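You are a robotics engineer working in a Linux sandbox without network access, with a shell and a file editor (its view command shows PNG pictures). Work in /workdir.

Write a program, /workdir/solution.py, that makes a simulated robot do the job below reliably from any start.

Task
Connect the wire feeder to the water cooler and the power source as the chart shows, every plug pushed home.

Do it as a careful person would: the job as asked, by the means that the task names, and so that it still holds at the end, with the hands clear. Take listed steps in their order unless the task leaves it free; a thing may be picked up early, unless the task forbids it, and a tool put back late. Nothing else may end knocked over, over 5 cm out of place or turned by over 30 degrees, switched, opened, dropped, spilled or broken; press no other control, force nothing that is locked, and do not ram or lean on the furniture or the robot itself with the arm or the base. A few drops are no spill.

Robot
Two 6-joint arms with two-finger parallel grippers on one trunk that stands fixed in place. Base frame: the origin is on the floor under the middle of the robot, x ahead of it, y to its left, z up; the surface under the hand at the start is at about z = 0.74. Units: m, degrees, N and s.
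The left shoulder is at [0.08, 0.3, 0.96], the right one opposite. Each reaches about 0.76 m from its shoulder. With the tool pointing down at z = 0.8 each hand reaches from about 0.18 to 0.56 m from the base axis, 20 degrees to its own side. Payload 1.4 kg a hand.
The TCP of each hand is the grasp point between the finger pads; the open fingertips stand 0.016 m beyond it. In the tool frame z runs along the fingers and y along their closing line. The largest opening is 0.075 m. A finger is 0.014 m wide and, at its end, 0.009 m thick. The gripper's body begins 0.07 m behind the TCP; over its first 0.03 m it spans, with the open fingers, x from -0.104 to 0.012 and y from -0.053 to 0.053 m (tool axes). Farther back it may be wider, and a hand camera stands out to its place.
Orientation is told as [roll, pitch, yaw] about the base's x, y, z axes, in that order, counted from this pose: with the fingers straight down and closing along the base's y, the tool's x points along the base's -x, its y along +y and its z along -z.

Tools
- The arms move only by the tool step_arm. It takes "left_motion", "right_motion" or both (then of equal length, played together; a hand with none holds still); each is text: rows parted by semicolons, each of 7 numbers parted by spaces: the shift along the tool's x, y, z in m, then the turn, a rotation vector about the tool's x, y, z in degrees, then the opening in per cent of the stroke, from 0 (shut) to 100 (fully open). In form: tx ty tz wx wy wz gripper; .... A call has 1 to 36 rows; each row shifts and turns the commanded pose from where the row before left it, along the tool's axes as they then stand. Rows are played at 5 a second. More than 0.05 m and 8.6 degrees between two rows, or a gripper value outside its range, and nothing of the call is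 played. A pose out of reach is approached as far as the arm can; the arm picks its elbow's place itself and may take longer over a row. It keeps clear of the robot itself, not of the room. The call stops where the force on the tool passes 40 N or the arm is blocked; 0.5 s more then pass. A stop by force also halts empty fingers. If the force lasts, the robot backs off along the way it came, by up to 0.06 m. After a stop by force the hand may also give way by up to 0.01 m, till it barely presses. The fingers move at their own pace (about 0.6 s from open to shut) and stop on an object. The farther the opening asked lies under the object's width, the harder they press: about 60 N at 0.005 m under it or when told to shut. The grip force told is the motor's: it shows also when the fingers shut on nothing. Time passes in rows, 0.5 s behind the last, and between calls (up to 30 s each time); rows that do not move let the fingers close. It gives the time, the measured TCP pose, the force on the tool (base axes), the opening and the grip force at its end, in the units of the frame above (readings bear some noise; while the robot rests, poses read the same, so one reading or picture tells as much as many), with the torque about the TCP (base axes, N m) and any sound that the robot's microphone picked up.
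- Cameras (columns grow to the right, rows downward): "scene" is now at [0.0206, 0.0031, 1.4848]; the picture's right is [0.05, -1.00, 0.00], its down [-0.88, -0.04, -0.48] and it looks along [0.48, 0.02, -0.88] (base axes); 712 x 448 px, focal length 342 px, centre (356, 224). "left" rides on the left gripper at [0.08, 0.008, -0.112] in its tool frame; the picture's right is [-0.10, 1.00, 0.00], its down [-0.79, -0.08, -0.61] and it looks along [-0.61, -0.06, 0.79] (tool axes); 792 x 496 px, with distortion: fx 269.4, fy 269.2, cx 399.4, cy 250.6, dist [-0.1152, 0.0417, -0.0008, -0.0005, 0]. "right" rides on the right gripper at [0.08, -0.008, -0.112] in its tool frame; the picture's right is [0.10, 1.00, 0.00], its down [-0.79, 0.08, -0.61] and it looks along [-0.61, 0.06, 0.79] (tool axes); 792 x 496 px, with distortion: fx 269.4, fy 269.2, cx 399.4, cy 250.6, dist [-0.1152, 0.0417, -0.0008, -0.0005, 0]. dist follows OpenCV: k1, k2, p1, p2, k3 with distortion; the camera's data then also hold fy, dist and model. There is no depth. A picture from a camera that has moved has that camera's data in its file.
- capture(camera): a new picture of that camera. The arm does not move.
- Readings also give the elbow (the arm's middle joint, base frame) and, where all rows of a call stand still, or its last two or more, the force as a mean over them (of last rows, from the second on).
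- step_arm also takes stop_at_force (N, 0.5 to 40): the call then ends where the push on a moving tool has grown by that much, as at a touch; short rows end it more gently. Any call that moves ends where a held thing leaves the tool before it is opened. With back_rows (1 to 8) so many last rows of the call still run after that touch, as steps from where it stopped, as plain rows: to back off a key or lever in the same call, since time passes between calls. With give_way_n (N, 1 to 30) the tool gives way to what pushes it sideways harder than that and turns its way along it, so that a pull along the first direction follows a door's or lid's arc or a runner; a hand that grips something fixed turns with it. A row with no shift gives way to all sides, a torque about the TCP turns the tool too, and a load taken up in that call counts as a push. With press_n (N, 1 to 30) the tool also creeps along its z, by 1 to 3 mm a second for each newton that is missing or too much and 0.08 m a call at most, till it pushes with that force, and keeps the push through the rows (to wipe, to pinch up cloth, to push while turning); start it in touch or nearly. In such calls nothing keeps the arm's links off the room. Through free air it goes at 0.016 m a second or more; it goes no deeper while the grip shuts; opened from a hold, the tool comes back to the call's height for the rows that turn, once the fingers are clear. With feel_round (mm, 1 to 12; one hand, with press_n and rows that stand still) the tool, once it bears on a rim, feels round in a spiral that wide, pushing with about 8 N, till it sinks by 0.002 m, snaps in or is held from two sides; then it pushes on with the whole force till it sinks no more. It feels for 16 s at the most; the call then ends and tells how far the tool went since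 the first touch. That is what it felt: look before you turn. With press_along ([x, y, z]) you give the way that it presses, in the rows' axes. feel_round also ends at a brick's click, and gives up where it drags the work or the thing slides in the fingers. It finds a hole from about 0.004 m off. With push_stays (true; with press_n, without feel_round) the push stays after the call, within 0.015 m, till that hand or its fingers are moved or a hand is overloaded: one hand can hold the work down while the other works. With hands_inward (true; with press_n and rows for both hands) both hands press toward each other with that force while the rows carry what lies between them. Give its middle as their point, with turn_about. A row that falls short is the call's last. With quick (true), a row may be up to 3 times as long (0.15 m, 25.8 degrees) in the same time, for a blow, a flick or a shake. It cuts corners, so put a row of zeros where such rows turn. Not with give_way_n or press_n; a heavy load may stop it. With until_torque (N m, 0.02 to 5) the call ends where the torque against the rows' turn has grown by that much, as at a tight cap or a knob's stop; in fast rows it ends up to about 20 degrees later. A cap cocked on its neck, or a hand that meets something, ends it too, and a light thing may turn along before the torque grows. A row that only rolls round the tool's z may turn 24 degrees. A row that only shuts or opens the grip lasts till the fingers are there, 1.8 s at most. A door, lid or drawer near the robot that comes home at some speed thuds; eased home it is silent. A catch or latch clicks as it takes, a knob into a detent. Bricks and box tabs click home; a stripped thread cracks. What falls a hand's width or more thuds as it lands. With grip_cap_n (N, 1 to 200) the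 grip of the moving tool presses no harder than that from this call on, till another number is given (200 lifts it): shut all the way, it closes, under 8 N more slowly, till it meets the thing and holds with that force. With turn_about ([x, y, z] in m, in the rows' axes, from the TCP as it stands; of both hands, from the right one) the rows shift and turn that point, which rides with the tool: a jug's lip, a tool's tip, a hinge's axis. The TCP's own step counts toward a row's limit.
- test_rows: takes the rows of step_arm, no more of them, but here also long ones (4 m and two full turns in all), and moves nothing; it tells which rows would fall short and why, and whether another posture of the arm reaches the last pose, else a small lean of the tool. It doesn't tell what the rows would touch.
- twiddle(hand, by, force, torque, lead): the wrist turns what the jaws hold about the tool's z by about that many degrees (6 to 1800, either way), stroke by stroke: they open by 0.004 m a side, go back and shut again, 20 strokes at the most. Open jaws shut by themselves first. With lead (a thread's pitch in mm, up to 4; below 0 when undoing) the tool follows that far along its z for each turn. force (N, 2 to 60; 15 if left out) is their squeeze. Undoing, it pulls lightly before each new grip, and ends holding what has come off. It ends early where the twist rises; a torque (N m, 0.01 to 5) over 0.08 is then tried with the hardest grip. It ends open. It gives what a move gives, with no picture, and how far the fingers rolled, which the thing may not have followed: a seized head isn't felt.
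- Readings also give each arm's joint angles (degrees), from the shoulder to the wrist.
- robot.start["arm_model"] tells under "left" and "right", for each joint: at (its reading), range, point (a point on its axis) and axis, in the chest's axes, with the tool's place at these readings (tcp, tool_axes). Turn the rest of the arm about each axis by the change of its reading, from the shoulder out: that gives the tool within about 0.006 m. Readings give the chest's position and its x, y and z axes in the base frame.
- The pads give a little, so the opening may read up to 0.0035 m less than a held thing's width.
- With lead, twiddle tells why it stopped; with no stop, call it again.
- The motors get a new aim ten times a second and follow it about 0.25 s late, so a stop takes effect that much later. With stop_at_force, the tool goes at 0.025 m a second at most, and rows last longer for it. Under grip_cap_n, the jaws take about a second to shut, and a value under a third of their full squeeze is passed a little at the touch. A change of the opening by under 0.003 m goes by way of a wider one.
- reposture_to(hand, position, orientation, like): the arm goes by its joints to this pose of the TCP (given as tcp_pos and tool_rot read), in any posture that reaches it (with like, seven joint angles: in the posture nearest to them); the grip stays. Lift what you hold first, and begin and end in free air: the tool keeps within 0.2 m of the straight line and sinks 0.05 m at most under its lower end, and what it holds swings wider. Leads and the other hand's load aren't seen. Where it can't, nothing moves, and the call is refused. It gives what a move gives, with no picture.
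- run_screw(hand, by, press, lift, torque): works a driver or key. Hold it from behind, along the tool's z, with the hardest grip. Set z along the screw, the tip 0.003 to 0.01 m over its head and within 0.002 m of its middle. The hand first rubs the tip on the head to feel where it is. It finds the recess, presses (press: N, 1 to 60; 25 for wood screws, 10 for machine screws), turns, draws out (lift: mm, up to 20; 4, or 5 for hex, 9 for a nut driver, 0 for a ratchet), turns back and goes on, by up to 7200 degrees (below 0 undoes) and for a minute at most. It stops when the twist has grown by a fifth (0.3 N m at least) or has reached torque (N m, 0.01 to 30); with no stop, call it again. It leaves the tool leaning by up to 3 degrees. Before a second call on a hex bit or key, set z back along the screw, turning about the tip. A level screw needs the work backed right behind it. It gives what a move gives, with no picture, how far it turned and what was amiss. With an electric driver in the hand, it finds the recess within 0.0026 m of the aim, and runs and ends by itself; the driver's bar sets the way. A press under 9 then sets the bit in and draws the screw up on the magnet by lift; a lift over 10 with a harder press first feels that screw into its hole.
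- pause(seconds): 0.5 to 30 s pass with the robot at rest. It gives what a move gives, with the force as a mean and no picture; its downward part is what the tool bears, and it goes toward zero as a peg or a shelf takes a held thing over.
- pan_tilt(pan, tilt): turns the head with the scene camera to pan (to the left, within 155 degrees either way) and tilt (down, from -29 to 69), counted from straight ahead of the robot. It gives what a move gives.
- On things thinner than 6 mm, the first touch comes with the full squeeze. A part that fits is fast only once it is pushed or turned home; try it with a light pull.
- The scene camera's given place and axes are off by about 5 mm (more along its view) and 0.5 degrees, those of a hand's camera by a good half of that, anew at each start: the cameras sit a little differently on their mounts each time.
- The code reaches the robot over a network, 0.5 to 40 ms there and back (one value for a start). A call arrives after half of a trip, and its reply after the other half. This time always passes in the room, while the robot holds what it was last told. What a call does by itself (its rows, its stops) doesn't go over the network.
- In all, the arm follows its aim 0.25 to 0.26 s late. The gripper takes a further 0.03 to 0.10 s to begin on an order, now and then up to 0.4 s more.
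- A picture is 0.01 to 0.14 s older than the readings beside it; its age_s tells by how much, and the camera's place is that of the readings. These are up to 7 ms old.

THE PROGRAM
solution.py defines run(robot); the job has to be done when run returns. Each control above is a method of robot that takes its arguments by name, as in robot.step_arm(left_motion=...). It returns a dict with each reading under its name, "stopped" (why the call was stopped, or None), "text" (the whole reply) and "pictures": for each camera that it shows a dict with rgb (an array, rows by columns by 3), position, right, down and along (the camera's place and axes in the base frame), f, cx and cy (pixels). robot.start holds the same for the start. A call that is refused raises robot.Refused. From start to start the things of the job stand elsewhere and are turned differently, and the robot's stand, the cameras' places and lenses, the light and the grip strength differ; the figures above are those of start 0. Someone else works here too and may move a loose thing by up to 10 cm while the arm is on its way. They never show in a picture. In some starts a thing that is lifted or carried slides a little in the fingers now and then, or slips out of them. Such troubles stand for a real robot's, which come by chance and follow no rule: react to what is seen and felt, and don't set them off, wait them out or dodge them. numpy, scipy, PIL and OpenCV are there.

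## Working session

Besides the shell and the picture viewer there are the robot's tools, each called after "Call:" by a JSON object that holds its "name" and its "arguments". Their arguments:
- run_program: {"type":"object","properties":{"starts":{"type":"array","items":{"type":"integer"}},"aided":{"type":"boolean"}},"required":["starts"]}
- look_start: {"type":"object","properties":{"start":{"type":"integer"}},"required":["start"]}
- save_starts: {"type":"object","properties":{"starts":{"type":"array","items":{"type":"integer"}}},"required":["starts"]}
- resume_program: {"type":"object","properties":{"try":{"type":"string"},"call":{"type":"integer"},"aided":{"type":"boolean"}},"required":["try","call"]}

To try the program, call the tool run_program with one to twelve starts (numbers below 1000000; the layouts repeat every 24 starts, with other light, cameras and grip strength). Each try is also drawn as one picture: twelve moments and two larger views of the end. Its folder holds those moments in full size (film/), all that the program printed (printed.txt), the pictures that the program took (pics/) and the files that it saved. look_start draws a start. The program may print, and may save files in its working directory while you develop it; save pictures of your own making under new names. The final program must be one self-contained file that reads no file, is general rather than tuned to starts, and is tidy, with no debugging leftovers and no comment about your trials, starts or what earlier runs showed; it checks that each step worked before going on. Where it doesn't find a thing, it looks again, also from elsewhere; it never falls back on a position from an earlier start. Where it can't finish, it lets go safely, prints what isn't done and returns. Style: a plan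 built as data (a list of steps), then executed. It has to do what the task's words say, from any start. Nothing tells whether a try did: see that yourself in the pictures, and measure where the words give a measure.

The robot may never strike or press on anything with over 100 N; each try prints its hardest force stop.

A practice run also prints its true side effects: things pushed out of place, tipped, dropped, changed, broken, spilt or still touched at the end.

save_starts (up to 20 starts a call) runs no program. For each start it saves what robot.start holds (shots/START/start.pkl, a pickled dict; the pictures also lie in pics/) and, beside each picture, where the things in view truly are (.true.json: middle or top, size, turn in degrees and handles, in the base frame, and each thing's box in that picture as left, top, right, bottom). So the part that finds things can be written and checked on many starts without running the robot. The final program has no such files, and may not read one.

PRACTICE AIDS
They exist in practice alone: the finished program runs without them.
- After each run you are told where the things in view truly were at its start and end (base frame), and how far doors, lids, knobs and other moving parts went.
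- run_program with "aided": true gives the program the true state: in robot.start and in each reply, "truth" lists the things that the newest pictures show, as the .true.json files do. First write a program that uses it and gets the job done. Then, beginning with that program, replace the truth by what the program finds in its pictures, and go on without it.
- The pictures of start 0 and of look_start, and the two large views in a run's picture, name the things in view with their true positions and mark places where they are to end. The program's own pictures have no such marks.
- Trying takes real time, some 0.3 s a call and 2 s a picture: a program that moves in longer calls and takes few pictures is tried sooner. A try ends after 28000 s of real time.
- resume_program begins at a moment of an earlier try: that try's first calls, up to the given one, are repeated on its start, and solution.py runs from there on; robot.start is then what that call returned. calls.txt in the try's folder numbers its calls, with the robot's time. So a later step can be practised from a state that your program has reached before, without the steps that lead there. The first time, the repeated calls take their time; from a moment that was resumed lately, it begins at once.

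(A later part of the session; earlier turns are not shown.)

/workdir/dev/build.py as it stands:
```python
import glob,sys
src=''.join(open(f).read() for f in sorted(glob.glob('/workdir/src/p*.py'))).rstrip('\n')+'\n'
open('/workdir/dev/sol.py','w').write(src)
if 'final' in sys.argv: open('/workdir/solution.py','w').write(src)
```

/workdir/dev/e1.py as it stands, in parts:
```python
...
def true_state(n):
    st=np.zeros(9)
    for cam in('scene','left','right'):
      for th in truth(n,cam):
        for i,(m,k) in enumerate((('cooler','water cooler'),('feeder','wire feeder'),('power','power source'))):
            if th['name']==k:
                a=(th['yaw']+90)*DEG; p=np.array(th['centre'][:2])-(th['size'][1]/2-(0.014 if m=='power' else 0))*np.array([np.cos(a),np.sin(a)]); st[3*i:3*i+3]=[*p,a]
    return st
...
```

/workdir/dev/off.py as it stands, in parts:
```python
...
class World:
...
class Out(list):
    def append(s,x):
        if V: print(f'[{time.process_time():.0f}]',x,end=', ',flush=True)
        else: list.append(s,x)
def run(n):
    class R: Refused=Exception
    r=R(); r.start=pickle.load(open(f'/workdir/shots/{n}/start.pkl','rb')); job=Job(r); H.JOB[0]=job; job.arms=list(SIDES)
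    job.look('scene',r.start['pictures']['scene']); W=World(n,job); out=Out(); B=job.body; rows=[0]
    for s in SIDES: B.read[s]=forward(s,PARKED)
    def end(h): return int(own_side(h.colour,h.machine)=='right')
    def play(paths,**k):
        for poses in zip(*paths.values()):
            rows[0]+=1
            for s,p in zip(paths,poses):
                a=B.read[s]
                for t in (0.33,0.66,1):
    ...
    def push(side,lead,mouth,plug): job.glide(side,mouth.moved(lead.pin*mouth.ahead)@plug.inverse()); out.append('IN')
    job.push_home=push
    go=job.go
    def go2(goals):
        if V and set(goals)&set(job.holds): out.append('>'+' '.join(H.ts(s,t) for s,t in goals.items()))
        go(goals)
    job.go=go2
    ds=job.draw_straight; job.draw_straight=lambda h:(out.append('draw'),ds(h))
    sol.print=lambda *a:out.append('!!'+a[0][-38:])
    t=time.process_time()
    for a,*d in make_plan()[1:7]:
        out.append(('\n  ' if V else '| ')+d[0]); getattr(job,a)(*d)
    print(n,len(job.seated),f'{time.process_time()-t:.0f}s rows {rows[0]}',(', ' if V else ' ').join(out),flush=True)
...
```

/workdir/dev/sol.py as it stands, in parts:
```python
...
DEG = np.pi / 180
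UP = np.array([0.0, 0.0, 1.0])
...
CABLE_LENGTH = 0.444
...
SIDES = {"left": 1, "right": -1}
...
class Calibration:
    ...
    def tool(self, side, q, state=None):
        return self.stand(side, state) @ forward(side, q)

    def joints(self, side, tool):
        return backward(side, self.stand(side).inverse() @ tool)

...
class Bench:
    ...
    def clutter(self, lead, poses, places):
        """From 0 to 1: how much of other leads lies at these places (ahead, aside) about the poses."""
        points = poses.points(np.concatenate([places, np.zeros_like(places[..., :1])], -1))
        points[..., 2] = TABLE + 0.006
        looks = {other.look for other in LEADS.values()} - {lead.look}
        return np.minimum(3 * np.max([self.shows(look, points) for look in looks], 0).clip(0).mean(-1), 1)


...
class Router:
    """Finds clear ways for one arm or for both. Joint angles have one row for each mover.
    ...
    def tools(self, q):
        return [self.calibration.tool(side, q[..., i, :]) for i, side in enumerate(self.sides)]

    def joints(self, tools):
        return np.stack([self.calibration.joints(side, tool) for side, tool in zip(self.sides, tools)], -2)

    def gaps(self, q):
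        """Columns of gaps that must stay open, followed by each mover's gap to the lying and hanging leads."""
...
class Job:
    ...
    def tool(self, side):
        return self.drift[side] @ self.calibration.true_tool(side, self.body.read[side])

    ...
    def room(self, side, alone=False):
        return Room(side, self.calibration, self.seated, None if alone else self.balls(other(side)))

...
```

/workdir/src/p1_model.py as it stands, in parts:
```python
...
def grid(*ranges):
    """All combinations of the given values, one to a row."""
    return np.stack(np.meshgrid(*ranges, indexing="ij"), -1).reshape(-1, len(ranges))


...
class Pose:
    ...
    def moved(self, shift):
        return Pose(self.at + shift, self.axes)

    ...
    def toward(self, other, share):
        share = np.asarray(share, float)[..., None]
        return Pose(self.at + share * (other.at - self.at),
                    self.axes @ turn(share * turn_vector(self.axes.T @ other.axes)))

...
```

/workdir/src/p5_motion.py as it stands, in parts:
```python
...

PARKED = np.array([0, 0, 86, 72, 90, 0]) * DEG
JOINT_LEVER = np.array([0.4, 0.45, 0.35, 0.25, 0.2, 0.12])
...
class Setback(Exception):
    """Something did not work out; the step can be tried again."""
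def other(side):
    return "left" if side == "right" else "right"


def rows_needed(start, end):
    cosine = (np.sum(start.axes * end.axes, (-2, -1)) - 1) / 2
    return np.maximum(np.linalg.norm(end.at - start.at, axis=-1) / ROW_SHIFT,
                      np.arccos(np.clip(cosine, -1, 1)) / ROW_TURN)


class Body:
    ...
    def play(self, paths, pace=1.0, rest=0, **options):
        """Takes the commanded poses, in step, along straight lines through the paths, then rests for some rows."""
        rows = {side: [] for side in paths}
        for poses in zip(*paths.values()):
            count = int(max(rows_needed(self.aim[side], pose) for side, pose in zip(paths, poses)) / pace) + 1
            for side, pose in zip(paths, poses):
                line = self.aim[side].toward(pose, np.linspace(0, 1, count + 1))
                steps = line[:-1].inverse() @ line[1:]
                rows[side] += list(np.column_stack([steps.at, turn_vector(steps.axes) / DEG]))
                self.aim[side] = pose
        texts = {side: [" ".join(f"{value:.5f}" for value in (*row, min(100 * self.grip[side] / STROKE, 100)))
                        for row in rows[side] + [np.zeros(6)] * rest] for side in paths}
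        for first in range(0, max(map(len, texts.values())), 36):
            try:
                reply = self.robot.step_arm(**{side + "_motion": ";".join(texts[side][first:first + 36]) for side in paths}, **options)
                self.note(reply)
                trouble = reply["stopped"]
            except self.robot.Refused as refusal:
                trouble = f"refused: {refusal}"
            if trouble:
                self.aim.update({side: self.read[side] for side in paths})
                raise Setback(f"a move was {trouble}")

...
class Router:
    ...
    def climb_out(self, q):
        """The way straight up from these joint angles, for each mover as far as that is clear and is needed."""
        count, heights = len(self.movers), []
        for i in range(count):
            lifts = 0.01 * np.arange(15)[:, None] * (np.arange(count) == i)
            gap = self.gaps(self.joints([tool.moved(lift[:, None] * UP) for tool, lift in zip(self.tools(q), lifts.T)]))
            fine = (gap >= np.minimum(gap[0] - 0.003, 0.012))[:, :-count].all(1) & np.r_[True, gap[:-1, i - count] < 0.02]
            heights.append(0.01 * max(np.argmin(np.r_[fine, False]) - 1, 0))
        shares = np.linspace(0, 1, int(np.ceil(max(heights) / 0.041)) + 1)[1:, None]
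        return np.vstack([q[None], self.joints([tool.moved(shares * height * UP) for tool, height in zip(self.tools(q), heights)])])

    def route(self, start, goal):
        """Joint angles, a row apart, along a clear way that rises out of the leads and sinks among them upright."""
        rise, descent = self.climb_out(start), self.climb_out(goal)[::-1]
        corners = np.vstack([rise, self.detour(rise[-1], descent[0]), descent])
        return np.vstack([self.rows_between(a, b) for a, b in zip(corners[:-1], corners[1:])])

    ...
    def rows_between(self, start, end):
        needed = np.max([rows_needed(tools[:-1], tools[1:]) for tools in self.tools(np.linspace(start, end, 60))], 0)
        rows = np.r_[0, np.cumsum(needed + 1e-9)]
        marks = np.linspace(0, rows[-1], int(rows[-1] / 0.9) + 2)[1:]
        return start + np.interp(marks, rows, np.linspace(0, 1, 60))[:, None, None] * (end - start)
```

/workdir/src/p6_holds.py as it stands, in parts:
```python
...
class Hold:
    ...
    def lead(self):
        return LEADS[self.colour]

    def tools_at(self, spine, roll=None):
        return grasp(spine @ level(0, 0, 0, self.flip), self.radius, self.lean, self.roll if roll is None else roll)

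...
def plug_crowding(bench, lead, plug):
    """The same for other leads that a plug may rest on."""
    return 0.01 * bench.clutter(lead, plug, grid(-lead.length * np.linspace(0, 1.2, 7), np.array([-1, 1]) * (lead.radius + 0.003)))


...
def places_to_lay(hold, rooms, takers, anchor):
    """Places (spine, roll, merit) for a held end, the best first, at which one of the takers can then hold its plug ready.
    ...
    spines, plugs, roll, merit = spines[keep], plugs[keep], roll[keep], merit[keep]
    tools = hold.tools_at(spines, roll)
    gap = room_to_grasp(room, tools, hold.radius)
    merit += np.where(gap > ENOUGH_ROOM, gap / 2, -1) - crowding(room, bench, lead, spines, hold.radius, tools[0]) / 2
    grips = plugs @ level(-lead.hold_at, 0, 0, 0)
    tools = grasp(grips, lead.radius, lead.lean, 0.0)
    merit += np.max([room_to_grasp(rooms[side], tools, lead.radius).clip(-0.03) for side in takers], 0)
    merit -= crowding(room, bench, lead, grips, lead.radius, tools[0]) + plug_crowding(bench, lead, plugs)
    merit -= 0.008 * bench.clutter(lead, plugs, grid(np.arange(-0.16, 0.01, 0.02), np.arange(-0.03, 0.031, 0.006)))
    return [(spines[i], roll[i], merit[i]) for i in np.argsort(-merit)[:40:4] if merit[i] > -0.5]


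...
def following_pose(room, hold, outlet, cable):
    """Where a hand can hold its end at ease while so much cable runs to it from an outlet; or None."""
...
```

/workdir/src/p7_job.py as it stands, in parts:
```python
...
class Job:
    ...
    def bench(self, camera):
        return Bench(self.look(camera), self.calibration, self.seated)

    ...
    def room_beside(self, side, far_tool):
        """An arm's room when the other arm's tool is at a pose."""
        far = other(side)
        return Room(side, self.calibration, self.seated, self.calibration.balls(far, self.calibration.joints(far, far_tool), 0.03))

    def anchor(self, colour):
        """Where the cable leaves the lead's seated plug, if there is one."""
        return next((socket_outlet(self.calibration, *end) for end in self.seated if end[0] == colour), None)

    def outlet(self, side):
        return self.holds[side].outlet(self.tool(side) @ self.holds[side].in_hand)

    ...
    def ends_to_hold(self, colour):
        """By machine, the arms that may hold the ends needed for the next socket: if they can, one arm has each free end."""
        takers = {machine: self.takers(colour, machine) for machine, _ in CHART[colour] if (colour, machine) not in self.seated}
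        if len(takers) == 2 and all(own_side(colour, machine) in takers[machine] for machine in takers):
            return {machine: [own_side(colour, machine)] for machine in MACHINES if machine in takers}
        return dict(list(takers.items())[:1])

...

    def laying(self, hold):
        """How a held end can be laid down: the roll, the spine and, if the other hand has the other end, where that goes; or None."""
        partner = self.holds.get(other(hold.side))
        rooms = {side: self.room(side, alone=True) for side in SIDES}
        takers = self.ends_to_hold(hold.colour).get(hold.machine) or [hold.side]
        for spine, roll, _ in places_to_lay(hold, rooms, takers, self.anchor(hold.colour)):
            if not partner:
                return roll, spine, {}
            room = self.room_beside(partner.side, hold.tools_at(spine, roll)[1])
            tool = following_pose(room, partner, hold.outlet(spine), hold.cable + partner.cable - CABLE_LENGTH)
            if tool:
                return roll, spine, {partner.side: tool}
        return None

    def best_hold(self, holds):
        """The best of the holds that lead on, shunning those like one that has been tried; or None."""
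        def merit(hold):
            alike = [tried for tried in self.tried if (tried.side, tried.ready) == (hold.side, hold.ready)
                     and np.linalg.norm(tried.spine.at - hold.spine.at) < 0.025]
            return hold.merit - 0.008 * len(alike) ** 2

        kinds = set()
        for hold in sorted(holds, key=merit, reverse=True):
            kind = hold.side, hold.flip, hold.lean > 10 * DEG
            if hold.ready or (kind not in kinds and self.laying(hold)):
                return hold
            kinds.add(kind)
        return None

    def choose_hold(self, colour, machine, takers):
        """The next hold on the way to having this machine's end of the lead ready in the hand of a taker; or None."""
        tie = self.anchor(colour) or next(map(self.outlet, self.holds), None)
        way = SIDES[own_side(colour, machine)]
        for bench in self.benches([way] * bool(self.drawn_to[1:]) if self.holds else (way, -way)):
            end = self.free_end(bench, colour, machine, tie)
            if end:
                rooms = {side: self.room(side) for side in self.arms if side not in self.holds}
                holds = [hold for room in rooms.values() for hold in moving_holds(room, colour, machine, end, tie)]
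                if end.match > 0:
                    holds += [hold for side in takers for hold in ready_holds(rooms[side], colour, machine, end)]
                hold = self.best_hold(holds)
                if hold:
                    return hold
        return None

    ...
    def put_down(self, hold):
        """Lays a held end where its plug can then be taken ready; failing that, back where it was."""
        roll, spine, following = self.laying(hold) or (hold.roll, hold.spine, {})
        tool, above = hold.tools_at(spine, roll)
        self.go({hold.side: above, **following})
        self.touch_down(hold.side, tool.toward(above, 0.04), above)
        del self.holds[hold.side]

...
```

```bash
cd /workdir; cat > dev/dbg.py <<'EOF'
import sys; sys.path.insert(0,'/workdir/dev'); args=sys.argv[1:]; sys.argv=['x','-v']
import off; from off import *
np.set_printoptions(precision=0,suppress=True,linewidth=200)
d=Router.detour
def det(s,a,b):
    t=time.process_time(); r=None
    try: r=d(s,a,b); return r
    finally:
        if time.process_time()-t>1.5:
            print('\nSLOW',s.sides,None if r is None else len(r),f'{time.process_time()-t:.1f}'); print(a/DEG,b/DEG,sep='\n')
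            print(s.gaps(np.linspace(a,b,9)).T*1e3)
            print(s.gaps(s.joints([x.toward(y,np.linspace(0,1,9)) for x,y in zip(s.tools(a),s.tools(b))])).T*1e3)
Router.detour=det
off.run(int(args[0]))
EOF
OMP_NUM_THREADS=1 timeout 70 python3 dev/dbg.py 1 2>&1 | cut -c1-400
```

```text
[4] 
  black, [6] L~f 26/+29@89 s34 l0 r0 m2, [6] >L 24/+43@90 h8, [8] L!f 24/+41@90 s62 l46 r0 m14, [8] draw, [8] >L 22/+52@90 h7, [9] R~p 27/+1@-91 s34 flip l0 r0 m2, [10] >R 17/-55@-110 h8 L 10/-10@20 h7, 
SLOW ['right', 'left'] 1 1.8
[[-62.  29. 106.  45.  91.  27.]
 [-26.   8. 147.   1. 131.  55.]]
[[ 39.  30. 105.  46.  89. 109.]
 [ 60.  66.  46.  59. 134.  77.]]
[[ 35.  49.  49.  19. -10. -12. -20.  37.  23.]
 [ 66.  79.  79.  80.  71.  66.  80.  79.  78.]
 [ 55.  54.  24. -26. -55. -32. -36.  -7.  26.]
 [ 19.  50.  84.  58. -34. -49. -40. -26.  34.]
 [191. 229. 255. 258. 254. 248. 228. 204. 166.]
 [-34. -47. -53. -51. -44. -32. -18.  -6.  -1.]
 [ 43.  44.  44.  45.  45.  45.  45.  44.  43.]
 [ 35.  43.  49.  53.  53.  52.  48.  43.  35.]]
[[ 35.  45.  54.  55.  55.  55.  54.  38.  23.]
 [ 66.  77.  78.  78.  78.  78.  78.  78.  78.]
 [ 55.  55.  55.  54.  52.  48.  43.  36.  26.]
 [ 19.  70.  70.  70.  70.  70.  70.  53.  34.]
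 [191. 207. 212. 199. 199. 189. 186. 188. 166.]
 [-34. -24. -16. -10.  -6.  -3.  -1.  -1.  -1.]
 [ 43.  43.  43.  43.  43.  43.  43.  43.  43.]
 [ 35.  35.  35.  35.  35.  35.  35.  35.  35.]]
[13] R!p 16/-51@-110 s62 l46 r0 m14, [13] >L 9/-11@-0 h6 R 24/-46@-90 h7, [14] IN, [14] >R 11/-34@-1 h6, [15] IN, 
SLOW ['right'] 2 1.5
[[ 37.  32. 128.  -9. 148.  -2.]]
[[-0.  0. 87. 72. 90. -0.]]
[[ 16.  10.  -9.  -7.  -1.  17.  50.  55.  42.]
 [ 25.  22.  38.  65.  97. 132. 170. 209. 249.]]
[[ 16.  16.  34.  44.  55.  55.  55.  55.  42.]
 [ 25.  29.  57.  89. 120. 152. 184. 216. 249.]]
[16] 
  green, [18] L~f 14/+9@87 s80 flip l0 r0 m-13, [18] >L 20/+47@90 h7, [20] L!f 20/+48@90 s53 l47 r0 m14, [20] draw, [21] >L 22/+52@90 h7, [23] R~p 13/+7@-100 s28 flip l20 r0 m2, [24] >R 18/-55@-120 h7 L 10/-16@-0 h10, 
SLOW ['right', 'left'] 2 3.8
[[-46.  41.  85.  37. 102.  32.]
 [-26.   7. 147.   1. 132.  55.]]
[[ 48.  35.  94.  57. 108. 109.]
 [ 63.  66.  41.  48. 130.  54.]]
[[ 43.  10. -29. -45. -60. -52.  -4.  46.  23.]
 [ 74.  48.   3.   2.   3.  24.  75.  75.  74.]
 [ 55.  54.  21. -33. -73. -45. -44.   1.  27.]
 [ 28.  60.  93.  35. -69.  -2. -81. -35.  25.]
 [206. 247. 275. 292. 297. 293. 267. 230. 150.]
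 [-18. -61. -87. -98. -94. -77. -51. -20.   9.]
 [ 39.  37.   3.  -3.  -4.  -2.  12.  37.  39.]
 [ 35.  47.  58.  65.  70.  73.  72.  35.  27.]]
[[ 43.  49.  52.  34.  33.  36.  47.  42.  23.]
 [ 74.  74.  74.  74.  74.  74.  74.  74.  74.]
 [ 55.  56.  55.  55.  53.  50.  45.  38.  27.]
 [ 28.  74.  77.  81.  85.  89.  73.  35.  25.]
 [206. 203. 195. 173. 166. 170. 180. 174. 150.]
 [-18.  -9.  -2.   4.   7.  10.  11.  10.   9.]
 [ 39.  39.  17.   3.   5.   1.   1.  39.  39.]
 [ 35.  39.  42.  46.  50.  54.  58.  35.  27.]]

SLOW ['right'] None 9.3
[[ 0.  0. 87. 72. 90.  0.]]
[[ 25.  35. 103.  48.  43. -97.]]
[[-10.   6.   5. -34. -24.  11.  40.  27.  28.]
 [249. 218. 186. 154. 125. 112.  99.  70.  40.]]
[[-10.   3.   7.  -1.  -2.  28.  51.  30.  28.]
 [249. 218. 187. 157. 132. 121. 101.  64.  40.]]
[38] !!Setback: there is no clear way, 
SLOW ['right'] 1 3.8
[[ 0.  0. 87. 72. 90.  0.]]
[[ 25.  35. 103.  48.  43. -97.]]
[[-10.   6.   5. -34. -24.  11.  40.  27.  28.]
 [249. 218. 186. 154. 125. 112.  99.  70.  40.]]
[[-10.   3.   7.  -1.  -2.  28.  51.  30.  28.]
 [249. 218. 187. 157. 132. 121. 101.  64.  40.]]
[43] R!p 16/-52@-120 s53 l47 r0 m14, [43] >L 8/-0@-0 h6 R 24/-32@-90 h7, 
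SLOW ['left', 'right'] 1 13.6
[[ 63.  66.  41.  48. 130.  54.]
 [ 25.  35. 103.  48.  43. -97.]]
[[  50.   38.  104.    5.  124.   40.]
 [ -13.    9.  144.   42.   45. -109.]]
[[ 27.  28.  18.  11.   5.   8.  29.  43.  45.]
 [ 25.  28.  16.  10.   6.  12.  13.  15.  20.]
 [ 28.   6. -12.  -0.  10.  31.  32.  28.  25.]
 [ 74.  76.  76.  77.  77.  76.  75.  73.  70.]
 [109.  93.  79.  71.  69.  69.  66.  67.  73.]
 [ 29.  49.  65.  76.  81.  80.  73.  61.  44.]
 [ 27.  23.  18.  13.   9.  17.  37.  32.  28.]
 [ 39.  30.  31.  20.  16.  28.  27.  29.  35.]]
[[ 27.  30.  25.  21.  17.  24.  41.  44.  45.]
 [ 25.  24.  15.  10.  14.  27.  25.  22.  20.]
 [ 28.  17.   6.  15.  25.  43.  46.  37.  25.]
 [ 74.  74.  73.  73.  72.  72.  71.  70.  70.]
 [109. 105. 100.  98.  99. 101.  95.  85.  73.]
 [ 29.  35.  39.  43.  45.  47.  47.  46.  44.]
 [ 27.  22.  18.  13.  14.  28.  37.  33.  28.]
 [ 39.  28.  27.  27.  29.  23.  25.  31.  35.]]
[57] IN, [58] >R 10/-22@-1 h6, [58] IN, [59] 
  grey, [61] L~f 20/+23@90 s28 l0 r0 m3, [62] >L 22/+43@90 h8, [64] L!f 22/+42@90 s50 l48 r7 m12, [64] draw, [65] >L 22/+52@90 h7, [67] R~p 21/+3@-91 s28 flip l0 r0 m3, [69] >R 17/-55@-110 h8 L 10/-14@10 h10, 
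```

```bash
cd /workdir; python3 - <<'EOF'
p='src/p5_motion.py'; s=open(p).read()
s=s.replace("PARKED = np.array([0, 0, 86, 72, 90, 0]) * DEG","PARKED = np.array([0, -15, 78, 62, 90, 0]) * DEG")
i=s.index('    def route(self')
s=s[:i]+'''    def straight(self, start, goal, shares):
        """Joint angles along the way on which the tools go straight."""
        return self.joints([a.toward(b, shares) for a, b in zip(self.tools(start), self.tools(goal))])

    def route(self, start, goal):
        """Joint angles along a clear way that rises out of the leads and sinks among them upright."""
        rise, descent = self.climb_out(start), self.climb_out(goal)
        for margin, mind_leads in ((0.02, True), (0.012, True), (0.012, False), (0.005, False)):
            detour = self.detour(rise, descent, margin, mind_leads)
            if detour is not None:
                return np.array([rise, *detour, descent, goal])
        raise Setback("there is no clear way")

    def vias(self, start, goal):
        """Random joint angles round the way that is straight in the joints, and round the one that is straight in the room."""
        shares = RANDOM.uniform(size=200)
        vias = RANDOM.permutation(np.vstack([start + shares[:, None, None] * (goal - start), self.straight(start, goal, shares)]))
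        vias += RANDOM.uniform(0, 0.7, (400, 1, 1)) ** 3 * (PARKED - vias) * [0, 1, 1, 1, 0, 0]
        return vias + RANDOM.uniform(0, 0.25, (400, 1, 1)) ** 2 * RANDOM.normal(size=vias.shape) / JOINT_LEVER

    def detour(self, start, goal, margin, mind_leads):
        """Corners between two sets of joint angles that keep the gaps open by a margin, except near the ends; or None."""
        def distance(a, b):
            return np.linalg.norm((a - b) * JOINT_LEVER, axis=-1).max(-1)

        ends = np.array([start, goal])
        at_ends = self.gaps(ends)

        def clear(q):
            wanted = np.fmin((at_ends + 0.1 * distance(q[:, None], ends)[..., None]).min(1) - 0.003, margin)
            wanted[:, -len(self.movers):] -= 0.007 if mind_leads else 1
            return (self.gaps(q) >= wanted).all(1)

        def passable(a, b):
            line = self.straight(a, b, np.linspace(0, 1, int(distance(a, b) / 0.015) + 3))
            return (np.abs(np.diff(line, axis=0)) < 20 * DEG).all() and clear(line).all()

        if passable(start, goal):
            return []
        vias = self.vias(start, goal)
        nodes = np.vstack([ends, vias[clear(vias)][:40]])
        cost = distance(nodes[:, None], nodes) ** 1.2 + 0.02
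        checked = set()
        for _ in range(80):
            onward = dijkstra(cost, indices=1, return_predecessors=True)[1]
            if onward[0] < 0:
                break
            chain = [0]
            while chain[-1] != 1:
                chain.append(onward[chain[-1]])
            for a, b in set(zip(chain[:-1], chain[1:])) - checked:
                if not passable(nodes[a], nodes[b]):
                    cost[a, b] = cost[b, a] = np.inf
                    break
                checked.add((a, b))
            else:
                return nodes[chain[1:-1]]
        return None


'''
s=s.replace('''"""The way straight up from these joint angles, for each mover as far as that is clear and is needed."""''','''"""The joint angles straight above these, for each mover as far up as is clear and is needed."""''')
i=s.index('        shares = np.linspace(0, 1, int(np.ceil(max(heights)'); j=s.index('    def straight(')
s=s[:i]+'''        return self.joints([tool.moved(height * UP) for tool, height in zip(self.tools(q), heights)])

'''+s[j:]
s=s.replace('''            count = int(max(rows_needed(self.aim[side], pose) for side, pose in zip(paths, poses)) / pace) + 1
''','''            count = int(np.ceil(max(rows_needed(self.aim[side], pose) for side, pose in zip(paths, poses)) / pace))
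''')
open(p,'w').write(s)
EOF
grep -n "count = " src/p5_motion.py
```

```text
48:            count = int(np.ceil(max(rows_needed(self.aim[side], pose) for side, pose in zip(paths, poses)) / pace))
```

```bash
cd /workdir; python3 - <<'EOF'
p='src/p5_motion.py'; s=open(p).read()
s=s.replace('''            count = int(np.ceil(max(rows_needed(self.aim[side], pose) for side, pose in zip(paths, poses)) / pace))
''','''            count = int(max(rows_needed(self.aim[side], pose) for side, pose in zip(paths, poses)) / pace) + 1
''')
s=s.replace('''                return np.array([rise, *detour, descent, goal])
''','''                corners = [start, rise, *detour, descent, goal]
                return np.vstack([self.rows_between(a, b) for a, b in zip(corners[:-1], corners[1:])])
''')
s=s.replace('''"""Joint angles along a clear way that rises''','''"""Joint angles, a row apart, along a clear way that rises''')
s=s.replace('''    def route(self, start, goal):''','''    def rows_between(self, start, goal):
        rows = max(rows_needed(a, b) for a, b in zip(self.tools(start), self.tools(goal)))
        return self.straight(start, goal, np.linspace(0, 1, int(np.ceil(rows / 0.9 - 0.001)) + 1))[1:]

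    def route(self, start, goal):''')
open(p,'w').write(s)

p='src/p6_holds.py'; s=open(p).read()
s=s.replace('''    return 0.01 * bench.clutter(lead, plug, grid(-lead.length * np.linspace(0, 1.2, 7), np.array([-1, 1]) * (lead.radius + 0.003)))''',
'''    return 0.012 * bench.clutter(lead, plug, grid(-lead.length * np.linspace(0, 1.2, 7), np.linspace(-1, 1, 5) * (lead.radius + 0.003)))''')
s=s.replace("merit -= 0.008 * bench.clutter(lead, plugs, grid(","merit -= 0.02 * bench.clutter(lead, plugs, grid(")
s=s.replace('''    """The same for other leads that a plug may rest on."""''','''    """The same for other leads that a plug rests on or against."""''')
open(p,'w').write(s)

p='src/p7_job.py'; s=open(p).read()
i=s.index('    def laying('); j=s.index('    def choose_hold(')
s=s[:i]+'''    def laying(self, hold):
        """How a held end is best laid down: (merit, roll, spine, where the other hand goes if it has the other end); or None."""
        partner = self.holds.get(other(hold.side))
        rooms = {side: self.room(side, alone=True) for side in SIDES}
        takers = self.ends_to_hold(hold.colour).get(hold.machine) or [hold.side]
        for spine, roll, merit in places_to_lay(hold, rooms, takers, self.anchor(hold.colour)):
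            if not partner:
                return merit, roll, spine, {}
            room = self.room_beside(partner.side, hold.tools_at(spine, roll)[1])
            tool = following_pose(room, partner, hold.outlet(spine), hold.cable + partner.cable - CABLE_LENGTH)
            if tool:
                return merit, roll, spine, {partner.side: tool}
        return None

    def best_hold(self, holds):
        """The best of the holds, shunning those like one that has been tried; or None. A moving hold is judged by its laying too."""
        def merit(hold):
            alike = [tried for tried in self.tried if (tried.side, tried.ready) == (hold.side, hold.ready)
                     and np.linalg.norm(tried.spine.at - hold.spine.at) < 0.025]
            return hold.merit - 0.008 * len(alike) ** 2

        best, best_merit, kinds = None, -1, set()
        for hold in sorted(holds, key=merit, reverse=True):
            kind = hold.side, hold.ready, hold.flip, hold.lean
            if kind not in kinds and merit(hold) > best_merit:
                kinds.add(kind)
                loss = 0 if hold.ready else max(0.02 - (self.laying(hold) or [-2])[0], 0) / 2
                if merit(hold) - loss > best_merit:
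                    best, best_merit = hold, merit(hold) - loss
        return best

'''+s[j:]
s=s.replace("roll, spine, following = self.laying(hold) or (hold.roll, hold.spine, {})","_, roll, spine, following = self.laying(hold) or (0, hold.roll, hold.spine, {})")
open(p,'w').write(s)
EOF
python3 dev/build.py; OMP_NUM_THREADS=1 timeout 200 python3 dev/dbg.py 1 2>&1 | cut -c1-500
```

```text
[2] 
  black, Traceback (most recent call last):
  File "/workdir/dev/dbg.py", line 14, in <module>
    off.run(int(args[0]))
    ~~~~~~~^^^^^^^^^^^^^^
  File "/workdir/dev/off.py", line 89, in run
    out.append(('\n  ' if V else '| ')+d[0]); getattr(job,a)(*d)
                                              ~~~~~~~~~~~~~~^^^^
  File "/workdir/dev/sol.py", line 1928, in connect
    self.attempt(self.next_move, colour)
    ~~~~~~~~~~~~^^^^^^^^^^^^^^^^^^^^^^^^
  File "/workdir/dev/sol.py", line 1861, in attempt
    action(*details)
    ~~~~~~^^^^^^^^^^
  File "/workdir/dev/sol.py", line 1887, in next_move
    self.take_end(colour, missing[0], wanted[missing[0]])
    ~~~~~~~~~~~~~^^^^^^^^^^^^^^^^^^^^^^^^^^^^^^^^^^^^^^^^
  File "/workdir/dev/sol.py", line 1869, in take_end
    self.pick_up(hold)
    ~~~~~~~~~~~~^^^^^^
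  File "/workdir/dev/sol.py", line 1721, in pick_up
    self.go({side: hold.tools_at(hold.spine)[1]})
    ~~~~~~~^^^^^^^^^^^^^^^^^^^^^^^^^^^^^^^^^^^^^^
  File "/workdir/dev/off.py", line 83, in go2
    go(goals)
    ~~^^^^^^^
  File "/workdir/dev/sol.py", line 1584, in go
    route = Router(movers, ties, tether_length(cable)).route(np.array([self.joints(side) for side in goals]), goal)
  File "/workdir/dev/sol.py", line 1142, in route
    detour = self.detour(rise, descent, margin, mind_leads)
TypeError: det() takes 3 positional arguments but 5 were given
```

```bash
cd /workdir; sed -i 's/def det(s,a,b):/def det(s,a,b,*k):/; s/r=d(s,a,b)/r=d(s,a,b,*k)/; s/^            print(s.gaps(np.linspace.*$//' dev/dbg.py;  OMP_NUM_THREADS=1 timeout 200 python3 dev/dbg.py 1 2>&1 | cut -c1-500
```

```text
[3] 
  black, [6] L~f 26/+29@89 s34 l20 r0 m2, [6] >L 22/+49@90 h8, [7] L!f 22/+47@90 s62 l46 r0 m14, [7] draw, [8] >L 22/+52@90 h7, [11] R~p 27/+1@-91 s34 flip l0 r0 m2, [12] >R 17/-55@-110 h8 L 10/-10@20 h7, [13] R!p 16/-51@-110 s62 l46 r0 m14, [14] >L 9/-11@-0 h6 R 24/-46@-90 h7, [14] IN, [14] >R 11/-34@-1 h6, [14] IN, [14] 
  green, [16] L~f 14/+9@87 s80 flip l0 r0 m-13, [17] >L 20/+47@90 h7, [18] L!f 20/+48@90 s53 l47 r0 m14, [18] draw, [18] >L 22/+52@90 h7, [20] R~p 15/+16@-82 s140 flip l20 r0 m-4, [21] >R 17/-44@-110 h7 L 10/-16@-0 h10, [23] R!p 20/-51@-110 s53 l47 r0 m14, [24] >L 8/-0@-0 h6 R 24/-32@-90 h7, [24] IN, [25] >R 10/-22@-1 h6, [25] IN, [25] 
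  grey, [33] L~f 20/+23@90 s28 flip l-20 r0 m2, [34] >L 22/+54@100 h8, [35] L!f 22/+51@100 s50 l48 r7 m12, [35] draw, [35] >L 22/+52@90 h7, [39] R~p 21/+3@-90 s28 flip l0 r0 m3, [40] >R 17/-55@-110 h8 L 10/-14@10 h10, [42] R!p 16/-52@-110 s50 l48 r-7 m12, [42] >L 8/-6@0 h12 R 24/-38@-80 h7, 
SLOW ['left', 'right'] 2 1.8
[[ 63.  69.  36.  58. 135.  65.]
 [ 24.  36. 103.  45.  41. -83.]]
[[ 55.  40.  85.  23. 127.  44.]
 [  3.  -1. 157.  11.  43. -70.]]
[[ 25.  29.  32.  34.  35.  37.  40.  42.  43.]
 [ 25.  27.  30.  33.  31.  28.  26.  23.  20.]
 [ 24.  25.  15.  26.  40.  54.  55.  55.  46.]
 [ 78.  77.  76.  75.  74.  73.  72.  71.  70.]
 [114. 102.  93.  89.  89.  95. 104. 107. 104.]
 [ 26.  33.  38.  42.  44.  45.  45.  43.  40.]
 [ 27.  30.  33.  36.  39.  43.  46.  49.  52.]
 [ 33.  25.  24.  29.  39.  33.  30.  36.  35.]]
[44] IN, [44] >R 10/-28@-1 h12, [44] IN, [45] 
  red, [51] L~c 14/+30@86 s28 l20 r0 m2, [52] >L 22/+49@90 h7, [52] 
  blue, [56] L!c 8/+35@92 s53 l47 r-22 m0, [56] draw, [57] >L 22/+52@90 h7, [59] R~f 7/+9@-88 s44 flip l0 r-15 m-2, [60] >R 17/-54@-110 h7 L 10/-20@-20 h16, 
SLOW ['right', 'left'] None 5.5
[[-53.  57.  56.  58.  79.  40.]
 [-26.   7. 147.   1. 132.  55.]]
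[[ 38.  29. 107.  45.  89. 108.]
 [ 62.  66.  29.  48. 119.  33.]]
[[ 32.  42.  39.  44.  26.  24.  25.  49.  27.]
 [ 51.  50.  46.  60.  67.  61.  76.  75.  74.]
 [ 55.  56.  56.  55.  53.  52.  48.  41.  27.]
 [ 28.  81.  92. 104.  94.  88.  35.  47.  22.]
 [168. 151. 129. 133. 143. 146. 142. 137. 108.]
 [-23.  -7.   5.  15.  22.  27.  29.  30.  28.]
 [ 21. -10. -27. -28. -29. -29.   4.  40.  39.]
 [ 35.  46.  57.  69.  80.  81.  18.  16.  27.]]

SLOW ['right', 'left'] 3 2.0
[[-53.  57.  56.  58.  79.  40.]
 [-26.   7. 147.   1. 132.  55.]]
[[ 38.  29. 107.  45.  89. 108.]
 [ 62.  66.  29.  48. 119.  33.]]
[[ 32.  42.  39.  44.  26.  24.  25.  49.  27.]
 [ 51.  50.  46.  60.  67.  61.  76.  75.  74.]
 [ 55.  56.  56.  55.  53.  52.  48.  41.  27.]
 [ 28.  81.  92. 104.  94.  88.  35.  47.  22.]
 [168. 151. 129. 133. 143. 146. 142. 137. 108.]
 [-23.  -7.   5.  15.  22.  27.  29.  30.  28.]
 [ 21. -10. -27. -28. -29. -29.   4.  40.  39.]
 [ 35.  46.  57.  69.  80.  81.  18.  16.  27.]]
[69] R!f 17/-52@-110 s53 l47 r0 m14, [70] >R 8/+11@-0 h6 L 24/+44@100 h7, 
SLOW ['right', 'left'] None 3.9
[[ 25.  28. 115.  32.  43. -82.]
 [ 62.  66.  29.  48. 119.  33.]]
[[-55.  47.  86.  16.  54. -45.]
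 [ -7.   8. 145.  32. 137.  95.]]
[[ 30.  10.  22.  34.  40.  29.  30.  38.  39.]
 [ 74.  73.  66.  22.  26.  27.  20.   3.  20.]
 [ 27.  40.  46.  49.  51.  36.  26.  36.  55.]
 [ 22.  56.  30.  95. 109. 104.  92.  81.  70.]
 [ 72.  63.  46.  43.  36.  21.  14.  36.  92.]
 [ 49.  62.  71.  77.  78.  75.  67.  54.  36.]
 [ 32. -10. -10. -38. -59. -41. -39.  -5.  28.]
 [ 27.  16.   7.  59.  80.  69.  57.  46.  35.]]

SLOW ['right', 'left'] 3 1.6
[[ 25.  28. 115.  32.  43. -82.]
 [ 62.  66.  29.  48. 119.  33.]]
[[-55.  47.  86.  16.  54. -45.]
 [ -7.   8. 145.  32. 137.  95.]]
[[ 30.  10.  22.  34.  40.  29.  30.  38.  39.]
 [ 74.  73.  66.  22.  26.  27.  20.   3.  20.]
 [ 27.  40.  46.  49.  51.  36.  26.  36.  55.]
 [ 22.  56.  30.  95. 109. 104.  92.  81.  70.]
 [ 72.  63.  46.  43.  36.  21.  14.  36.  92.]
 [ 49.  62.  71.  77.  78.  75.  67.  54.  36.]
 [ 32. -10. -10. -38. -59. -41. -39.  -5.  28.]
 [ 27.  16.   7.  59.  80.  69.  57.  46.  35.]]
[76] IN, [76] >L 9/+31@-1 h7, [76] IN, [76] 
  red, [77] L!c 22/+48@90 s53 l47 r0 m14, [78] draw, [79] >L 22/+52@90 h7, [80] R~f 16/+5@-94 s28 flip l0 r0 m1, [82] >R 17/-55@-110 h7 L 14/-18@-0 h13, 
SLOW ['right', 'left'] 5 2.2
[[-52.  48.  73.  59.  91.  35.]
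 [-26.   7. 147.   1. 132.  55.]]
[[ 39.  31. 104.  46.  89. 110.]
 [ 67.  72.  22.  65. 132.  59.]]
[[ 38.  45.  50.  52.  29.  29.  29.  42.  21.]
 [ 74.  74.  74.  74.  74.  74.  74.  74.  74.]
 [ 55.  56.  56.  55.  48.  41.  39.  38.  25.]
 [ 28.  77.  85.  92. 100.  87.  78.  44.  59.]
 [195. 186. 166. 160. 154. 159. 159. 119.  85.]
 [-32. -20.  -9.  -0.   7.  13.  19.  23.  27.]
 [ 26. -24. -24. -34. -34. -34.   6.  39.  39.]
 [ 35.  42.  43.  31.  28.  35.  22. -11.  -3.]]

SLOW ['right'] None 1.5
[[ -0. -14.  79.  62.  90.  -0.]]
[[ 25.  29. 114.  33.  43. -83.]]
[[ 54.  48.  10. -31. -26.   7.  30.  43.  27.]
 [336. 288. 242. 202. 172. 120.  67.  42.  33.]]
[87] R!f 16/-52@-110 s53 l47 r0 m14, [88] >R 8/+6@-0 h12 L 24/+36@80 h7, [90] IN, [90] >L 10/+23@-1 h6, [90] IN, 1 10 88s rows 912 
```

```bash
cd /workdir; python3 - <<'EOF'
p='src/p5_motion.py'; s=open(p).read()
s=s.replace('''        if passable(start, goal):
            return []
''','''        for lift in (0, 0.03, 0.06, 0.09):
            over_start, over_goal = self.joints([tool.moved(lift * UP) for tool in self.tools(ends)])
            if np.isfinite([over_start, over_goal]).all() and passable(over_start, over_goal):
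                if passable(start, over_start) and passable(over_goal, goal):
                    return [over_start, over_goal]
''')
open(p,'w').write(s)
EOF
python3 dev/build.py; cat solution.py; (OMP_NUM_THREADS=1 timeout 560 python3 dev/off.py 0 2 3 6 14 22 12 > dev/a.txt 2>&1 &) ; OMP_NUM_THREADS=1 timeout 560 python3 dev/off.py 19 23 10 4 5 9 20 2>&1 | cut -c1-500; cat dev/a.txt | cut -c1-700
```

```text
import sys; sys.path.insert(0,'/workdir/dev')
import harness
def run(robot): harness.run(robot,1,2000)
19 8 98s rows 1223 | black L! draw R~ R! IN IN | green L~ L! draw R~ R! IN IN | grey L~ L! draw R~ R! IN IN | red L! | blue L~ L! draw draw draw draw draw draw !!tback: there is no room to draw it out draw !!tback: there is no room to draw it out draw !!tback: there is no room to draw it out draw !!tback: there is no room to draw it out draw !!tback: there is no room to draw it out draw !!tback: there is no room to draw it out draw !!tback: there is no room to draw it out draw !!tback: there is 
23 8 382s rows 1226 | black L~ L! draw R~ R! IN IN | green R! IN R~ R~ R~ R~ R~ R~ R~ R~ R~ R~ | grey L~ L! draw R~ R! IN IN | red L! | blue L~ L! draw draw draw R~ !!Setback: there is no clear way !!Setback: there is no clear way !!Setback: there is no clear way !!Setback: there is no clear way !!Setback: there is no clear way !!Setback: there is no clear way !!Setback: there is no clear way !!Setback: there is no clear way !!Setback: there is no clear way !!Setback: there is no clear way !!Set
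0 10 155s rows 973 | black L~ L! draw R~ R! IN IN | green L~ L! draw R~ R! IN IN | grey L~ L! draw R~ R! IN IN | red L! | blue L! draw R~ R! IN IN | red L! draw R~ R! !!Setback: there is no clear way R! !!Setback: there is no clear way R! IN IN
2 10 151s rows 995 | black L~ L! draw R~ R! IN IN | green L~ L! draw R~ R! IN IN | grey L~ L! draw R~ R! IN IN | red L~ | blue L~ L! draw R~ R! IN IN | red L! draw R~ R! IN IN
3 10 95s rows 916 | black L~ L! draw R~ R! IN IN | green L! draw R~ R! IN IN | grey L~ L! draw R~ R! IN IN | red L! | blue L~ L! draw R~ R! IN IN | red L! draw R~ !!Setback: there is no clear way R! IN IN
6 10 107s rows 952 | black L~ L! draw R~ R! IN IN | green L~ L! draw R~ R! IN IN | grey L~ L! draw R~ R! IN IN | red L! | blue L~ L! draw R~ R! IN IN | red L! draw R~ R! IN IN
```

```bash
cd /workdir; pkill -f off.py; python3 - <<'EOF'
p='dev/off.py'; s=open(p).read()
s=s.replace("W=World(n,job);","st=true_state(n); job.calibration.state[:9]=np.where(st!=0,st,job.calibration.state[:9]); W=World(n,job);")
s=s.replace("sol.print=lambda *a:out.append('!!'+a[0][-38:])","sol.MOVES=12; sol.print=lambda *a:out.append('!!'+a[0][-14:])")
open(p,'w').write(s)
EOF
sed -i 's/harness.run(robot,1,2000)/harness.run(robot,1,800)/' solution.py; (OMP_NUM_THREADS=1 nohup timeout 2000 python3 dev/off.py 23 10 4 5 9 20 14 22 12 7 8 13 > dev/a.txt 2>&1 &)
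```

```text
(no output)
```

Call:
{"name": "run_program", "arguments": {"starts": [1,2,5,7], "aided": true}}

```text
start 1: the program ran to its end; ended at 505 s after 328 calls; force stops 1, the hardest at 40 N; side effects: none; picture: runs/021_start1/film.png
truly, at the start (base frame, m): blue hose middle [0.431, 0.104, 0.746]; blue plug middle [0.42, 0.352, 0.749], turned -179.0 degrees; blue plug middle [0.441, -0.144, 0.749], turned 178.0 degrees; red hose middle [0.346, 0.027, 0.746]; red plug middle [0.358, 0.274, 0.749], turned 175.0 degrees; red plug middle [0.334, -0.221, 0.749], turned 176.0 degrees; green hose middle [0.359, -0.133, 0.746]; green plug middle [0.366, 0.115, 0.749], turned 8.0 degrees; green plug middle [0.351, -0.382, 0.749], turned 178.0 degrees; grey lead middle [0.301, -0.054, 0.746]; grey plug middle [0.305, 0.197, 0.752], turned 180.0 degrees; grey plug middle [0.301, -0.305, 0.752], turned 0.0 degrees; black lead middle [0.235, 0.0, 0.748]; black plug middle [0.241, 0.26, 0.753], turned -2.0 degrees; black plug middle [0.229, -0.261, 0.753], turned 179.0 degrees; water cooler middle [0.61, 0.25, 0.861], turned -90.0 degrees
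truly, at the end (base frame, m): blue hose middle [0.431, 0.104, 0.746]; blue plug middle [0.42, 0.352, 0.749], turned 180.0 degrees; blue plug middle [0.441, -0.144, 0.749], turned 180.0 degrees; red hose middle [0.346, 0.027, 0.746]; red plug middle [0.358, 0.275, 0.749], turned 175.0 degrees; red plug middle [0.331, -0.221, 0.749], turned -4.0 degrees; green hose middle [0.361, -0.118, 0.784]; green plug middle [0.493, -0.014, 0.795], turned -88.0 degrees; green plug middle [0.475, -0.23, 0.795], turned -88.0 degrees; grey lead middle [0.285, -0.057, 0.746]; grey plug middle [0.311, 0.192, 0.752], turned -9.0 degrees; grey plug middle [0.278, -0.308, 0.752], turned 178.0 degrees; black lead middle [0.344, -0.233, 0.78]; black plug middle [0.487, -0.124, 0.794], turned -87.0 degrees; black plug middle [0.47, -0.354, 0.794], turned -90.0 degrees
TIMEOUT
seated 4 missing ['blue/f', 'blue/c', 'red/f', 'red/c', 'grey/f', 'grey/p'] setbacks 2 real 904 cpu 74

start 2: the program ran to its end; ended at 400 s after 146 calls; force stops 0; side effects: hook green lead a is still touched; hook green lead is still touched; picture: runs/021_start2/film.png
truly, at the start (base frame, m): blue hose middle [0.465, 0.042, 0.746]; blue plug middle [0.466, 0.29, 0.749], turned 2.0 degrees; blue plug middle [0.449, -0.205, 0.749], turned 176.0 degrees; red hose middle [0.342, 0.0, 0.746]; red plug middle [0.368, 0.247, 0.749], turned 169.0 degrees; red plug middle [0.316, -0.247, 0.749], turned 172.0 degrees; green hose middle [0.359, -0.273, 0.746]; green plug middle [0.361, -0.025, 0.749], turned 174.0 degrees; green plug middle [0.357, -0.522, 0.749], turned 178.0 degrees; grey lead middle [0.296, -0.244, 0.746]; grey plug middle [0.3, 0.007, 0.752], turned 180.0 degrees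; grey plug middle [0.295, -0.495, 0.752], turned 0.0 degrees; black lead middle [0.258, -0.119, 0.748]; black plug middle [0.278, 0.142, 0.753], turned -5.0 degrees; black plug middle [0.238, -0.379, 0.753], turned 176.0 degrees; water cooler middle [0.602, 0.133, 0.861], turned -89.0 degrees
truly, at the end (base frame, m): blue hose middle [0.465, 0.042, 0.746]; blue plug middle [0.466, 0.29, 0.749], turned 2.0 degrees; blue plug middle [0.449, -0.205, 0.749], turned 176.0 degrees; red hose middle [0.346, 0.0, 0.746]; red plug middle [0.389, 0.245, 0.749], turned -11.0 degrees; red plug middle [0.303, -0.244, 0.749], turned 170.0 degrees; green hose middle [0.294, 0.152, 0.797]; green plug middle [0.272, 0.394, 0.809], turned -178.0 degrees; green plug middle [0.376, -0.07, 0.753], turned 41.0 degrees; black lead middle [0.329, -0.228, 0.762]; black plug middle [0.381, 0.025, 0.762], turned -157.0 degrees; black plug middle [0.294, -0.486, 0.753], turned -7.0 degrees; water cooler middle [0.602, 0.133, 0.861], turned -89.0 degrees; wire feeder middle [0.615, -0.117, 0.861], turned -91.0 degrees
TIMEOUT
seated 0 missing ['blue/f', 'blue/c', 'red/f', 'red/c', 'green/f', 'green/p', 'grey/f', 'grey/p', 'black/f', 'black/p'] setbacks 13 real 824 cpu 152

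start 5: the program ran to its end; ended at 451 s after 273 calls; force stops 0; side effects: hook blue lead a on the floor; hook blue lead b on the floor; hook green lead b is still touched; picture: runs/021_start5/film.png
truly, at the start (base frame, m): blue hose middle [0.42, 0.037, 0.748]; blue plug middle [0.403, 0.284, 0.749], turned 4.0 degrees; blue plug middle [0.428, -0.211, 0.749], turned -179.0 degrees; red hose middle [0.317, 0.017, 0.746]; red plug middle [0.308, 0.265, 0.749], turned 177.0 degrees; red plug middle [0.325, -0.231, 0.749], turned -180.0 degrees; green hose middle [0.411, -0.127, 0.746]; green plug middle [0.462, 0.116, 0.749], turned 165.0 degrees; green plug middle [0.38, -0.373, 0.749], turned 176.0 degrees; grey lead middle [0.308, -0.217, 0.746]; grey plug middle [0.293, 0.034, 0.752], turned -176.0 degrees; grey plug middle [0.326, -0.467, 0.752], turned 4.0 degrees; black lead middle [0.248, -0.134, 0.748]; black plug middle [0.248, 0.127, 0.753], turned 0.0 degrees; black plug middle [0.248, -0.395, 0.753], turned -180.0 degrees; water cooler middle [0.607, 0.188, 0.861], turned -91.0 degrees
truly, at the end (base frame, m): red hose middle [0.316, 0.019, 0.746]; red plug middle [0.287, 0.265, 0.749], turned -172.0 degrees; red plug middle [0.328, -0.228, 0.749], turned 0.0 degrees; green hose middle [0.316, -0.198, 0.798]; green plug middle [0.476, -0.065, 0.794], turned 90.0 degrees; green plug middle [0.294, -0.426, 0.801], turned -14.0 degrees; grey lead middle [0.285, -0.223, 0.746]; grey plug middle [0.291, 0.029, 0.752], turned 1.0 degrees; grey plug middle [0.272, -0.473, 0.752], turned 175.0 degrees; black lead middle [0.328, -0.258, 0.778]; black plug middle [0.468, -0.174, 0.795], turned -85.0 degrees; black plug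 middle [0.46, -0.384, 0.794], turned -106.0 degrees; power source middle [0.636, -0.37, 0.871], turned -106.0 degrees; water cooler middle [0.607, 0.188, 0.861], turned -91.0 degrees
TIMEOUT
seated 3 missing ['blue/f', 'blue/c', 'red/f', 'red/c', 'green/p', 'grey/f', 'grey/p'] setbacks 2 real 806 cpu 73

start 7: the program ran to its end; ended at 333 s after 186 calls; force stops 0; side effects: hook green lead a is still touched; picture: runs/021_start7/film.png
truly, at the start (base frame, m): blue hose middle [0.455, 0.242, 0.746]; blue plug middle [0.426, 0.488, 0.749], turned 180.0 degrees; blue plug middle [0.484, -0.005, 0.749], turned -175.0 degrees; red hose middle [0.392, 0.086, 0.746]; red plug middle [0.379, 0.333, 0.749], turned 177.0 degrees; red plug middle [0.404, -0.162, 0.749], turned -179.0 degrees; green hose middle [0.454, -0.12, 0.746]; green plug middle [0.425, 0.127, 0.749], turned -179.0 degrees; green plug middle [0.483, -0.367, 0.749], turned -175.0 degrees; grey lead middle [0.339, -0.104, 0.746]; grey plug middle [0.345, 0.147, 0.752], turned 179.0 degrees; grey plug middle [0.337, -0.355, 0.752], turned -1.0 degrees; black lead middle [0.288, -0.027, 0.748]; black plug middle [0.287, 0.235, 0.753], turned 0.0 degrees; black plug middle [0.288, -0.288, 0.753], turned -180.0 degrees; water cooler middle [0.679, 0.292, 0.861], turned -93.0 degrees
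truly, at the end (base frame, m): blue hose middle [0.455, 0.242, 0.746]; blue plug middle [0.426, 0.488, 0.749], turned 180.0 degrees; blue plug middle [0.484, -0.005, 0.749], turned -175.0 degrees; red hose middle [0.391, 0.086, 0.746]; red plug middle [0.379, 0.333, 0.749], turned 4.0 degrees; red plug middle [0.404, -0.162, 0.749], turned -178.0 degrees; green hose middle [0.327, -0.298, 0.786]; green plug middle [0.422, -0.106, 0.843], turned -63.0 degrees; green plug middle [0.35, -0.533, 0.749], turned -164.0 degrees; grey lead middle [0.333, -0.106, 0.746]; grey plug middle [0.344, 0.145, 0.752], turned -1.0 degrees; grey plug middle [0.303, -0.355, 0.752], turned 171.0 degrees; black lead middle [0.38, -0.185, 0.781]; black plug middle [0.515, -0.071, 0.794], turned -90.0 degrees; power source middle [0.672, -0.24, 0.871], turned -88.0 degrees; wire feeder middle [0.676, 0.032, 0.861], turned -93.0 degrees
  r = _umath_linalg.det(a, signature=signature)
alg/_linalg.py", line 1862, in svd
    u, s, vh = gufunc(a, signature=signature)
               ~~~~~~^^^^^^^^^^^^^^^^^^^^^^^^
    raise LinAlgError("SVD did not converge")
numpy.linalg.LinAlgError: SVD did not converge

seated 2 missing ['blue/f', 'blue/c', 'red/f', 'red/c', 'green/f', 'green/p', 'grey/f', 'grey/p', 'black/p'] setbacks 1 real 558 cpu 66
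```

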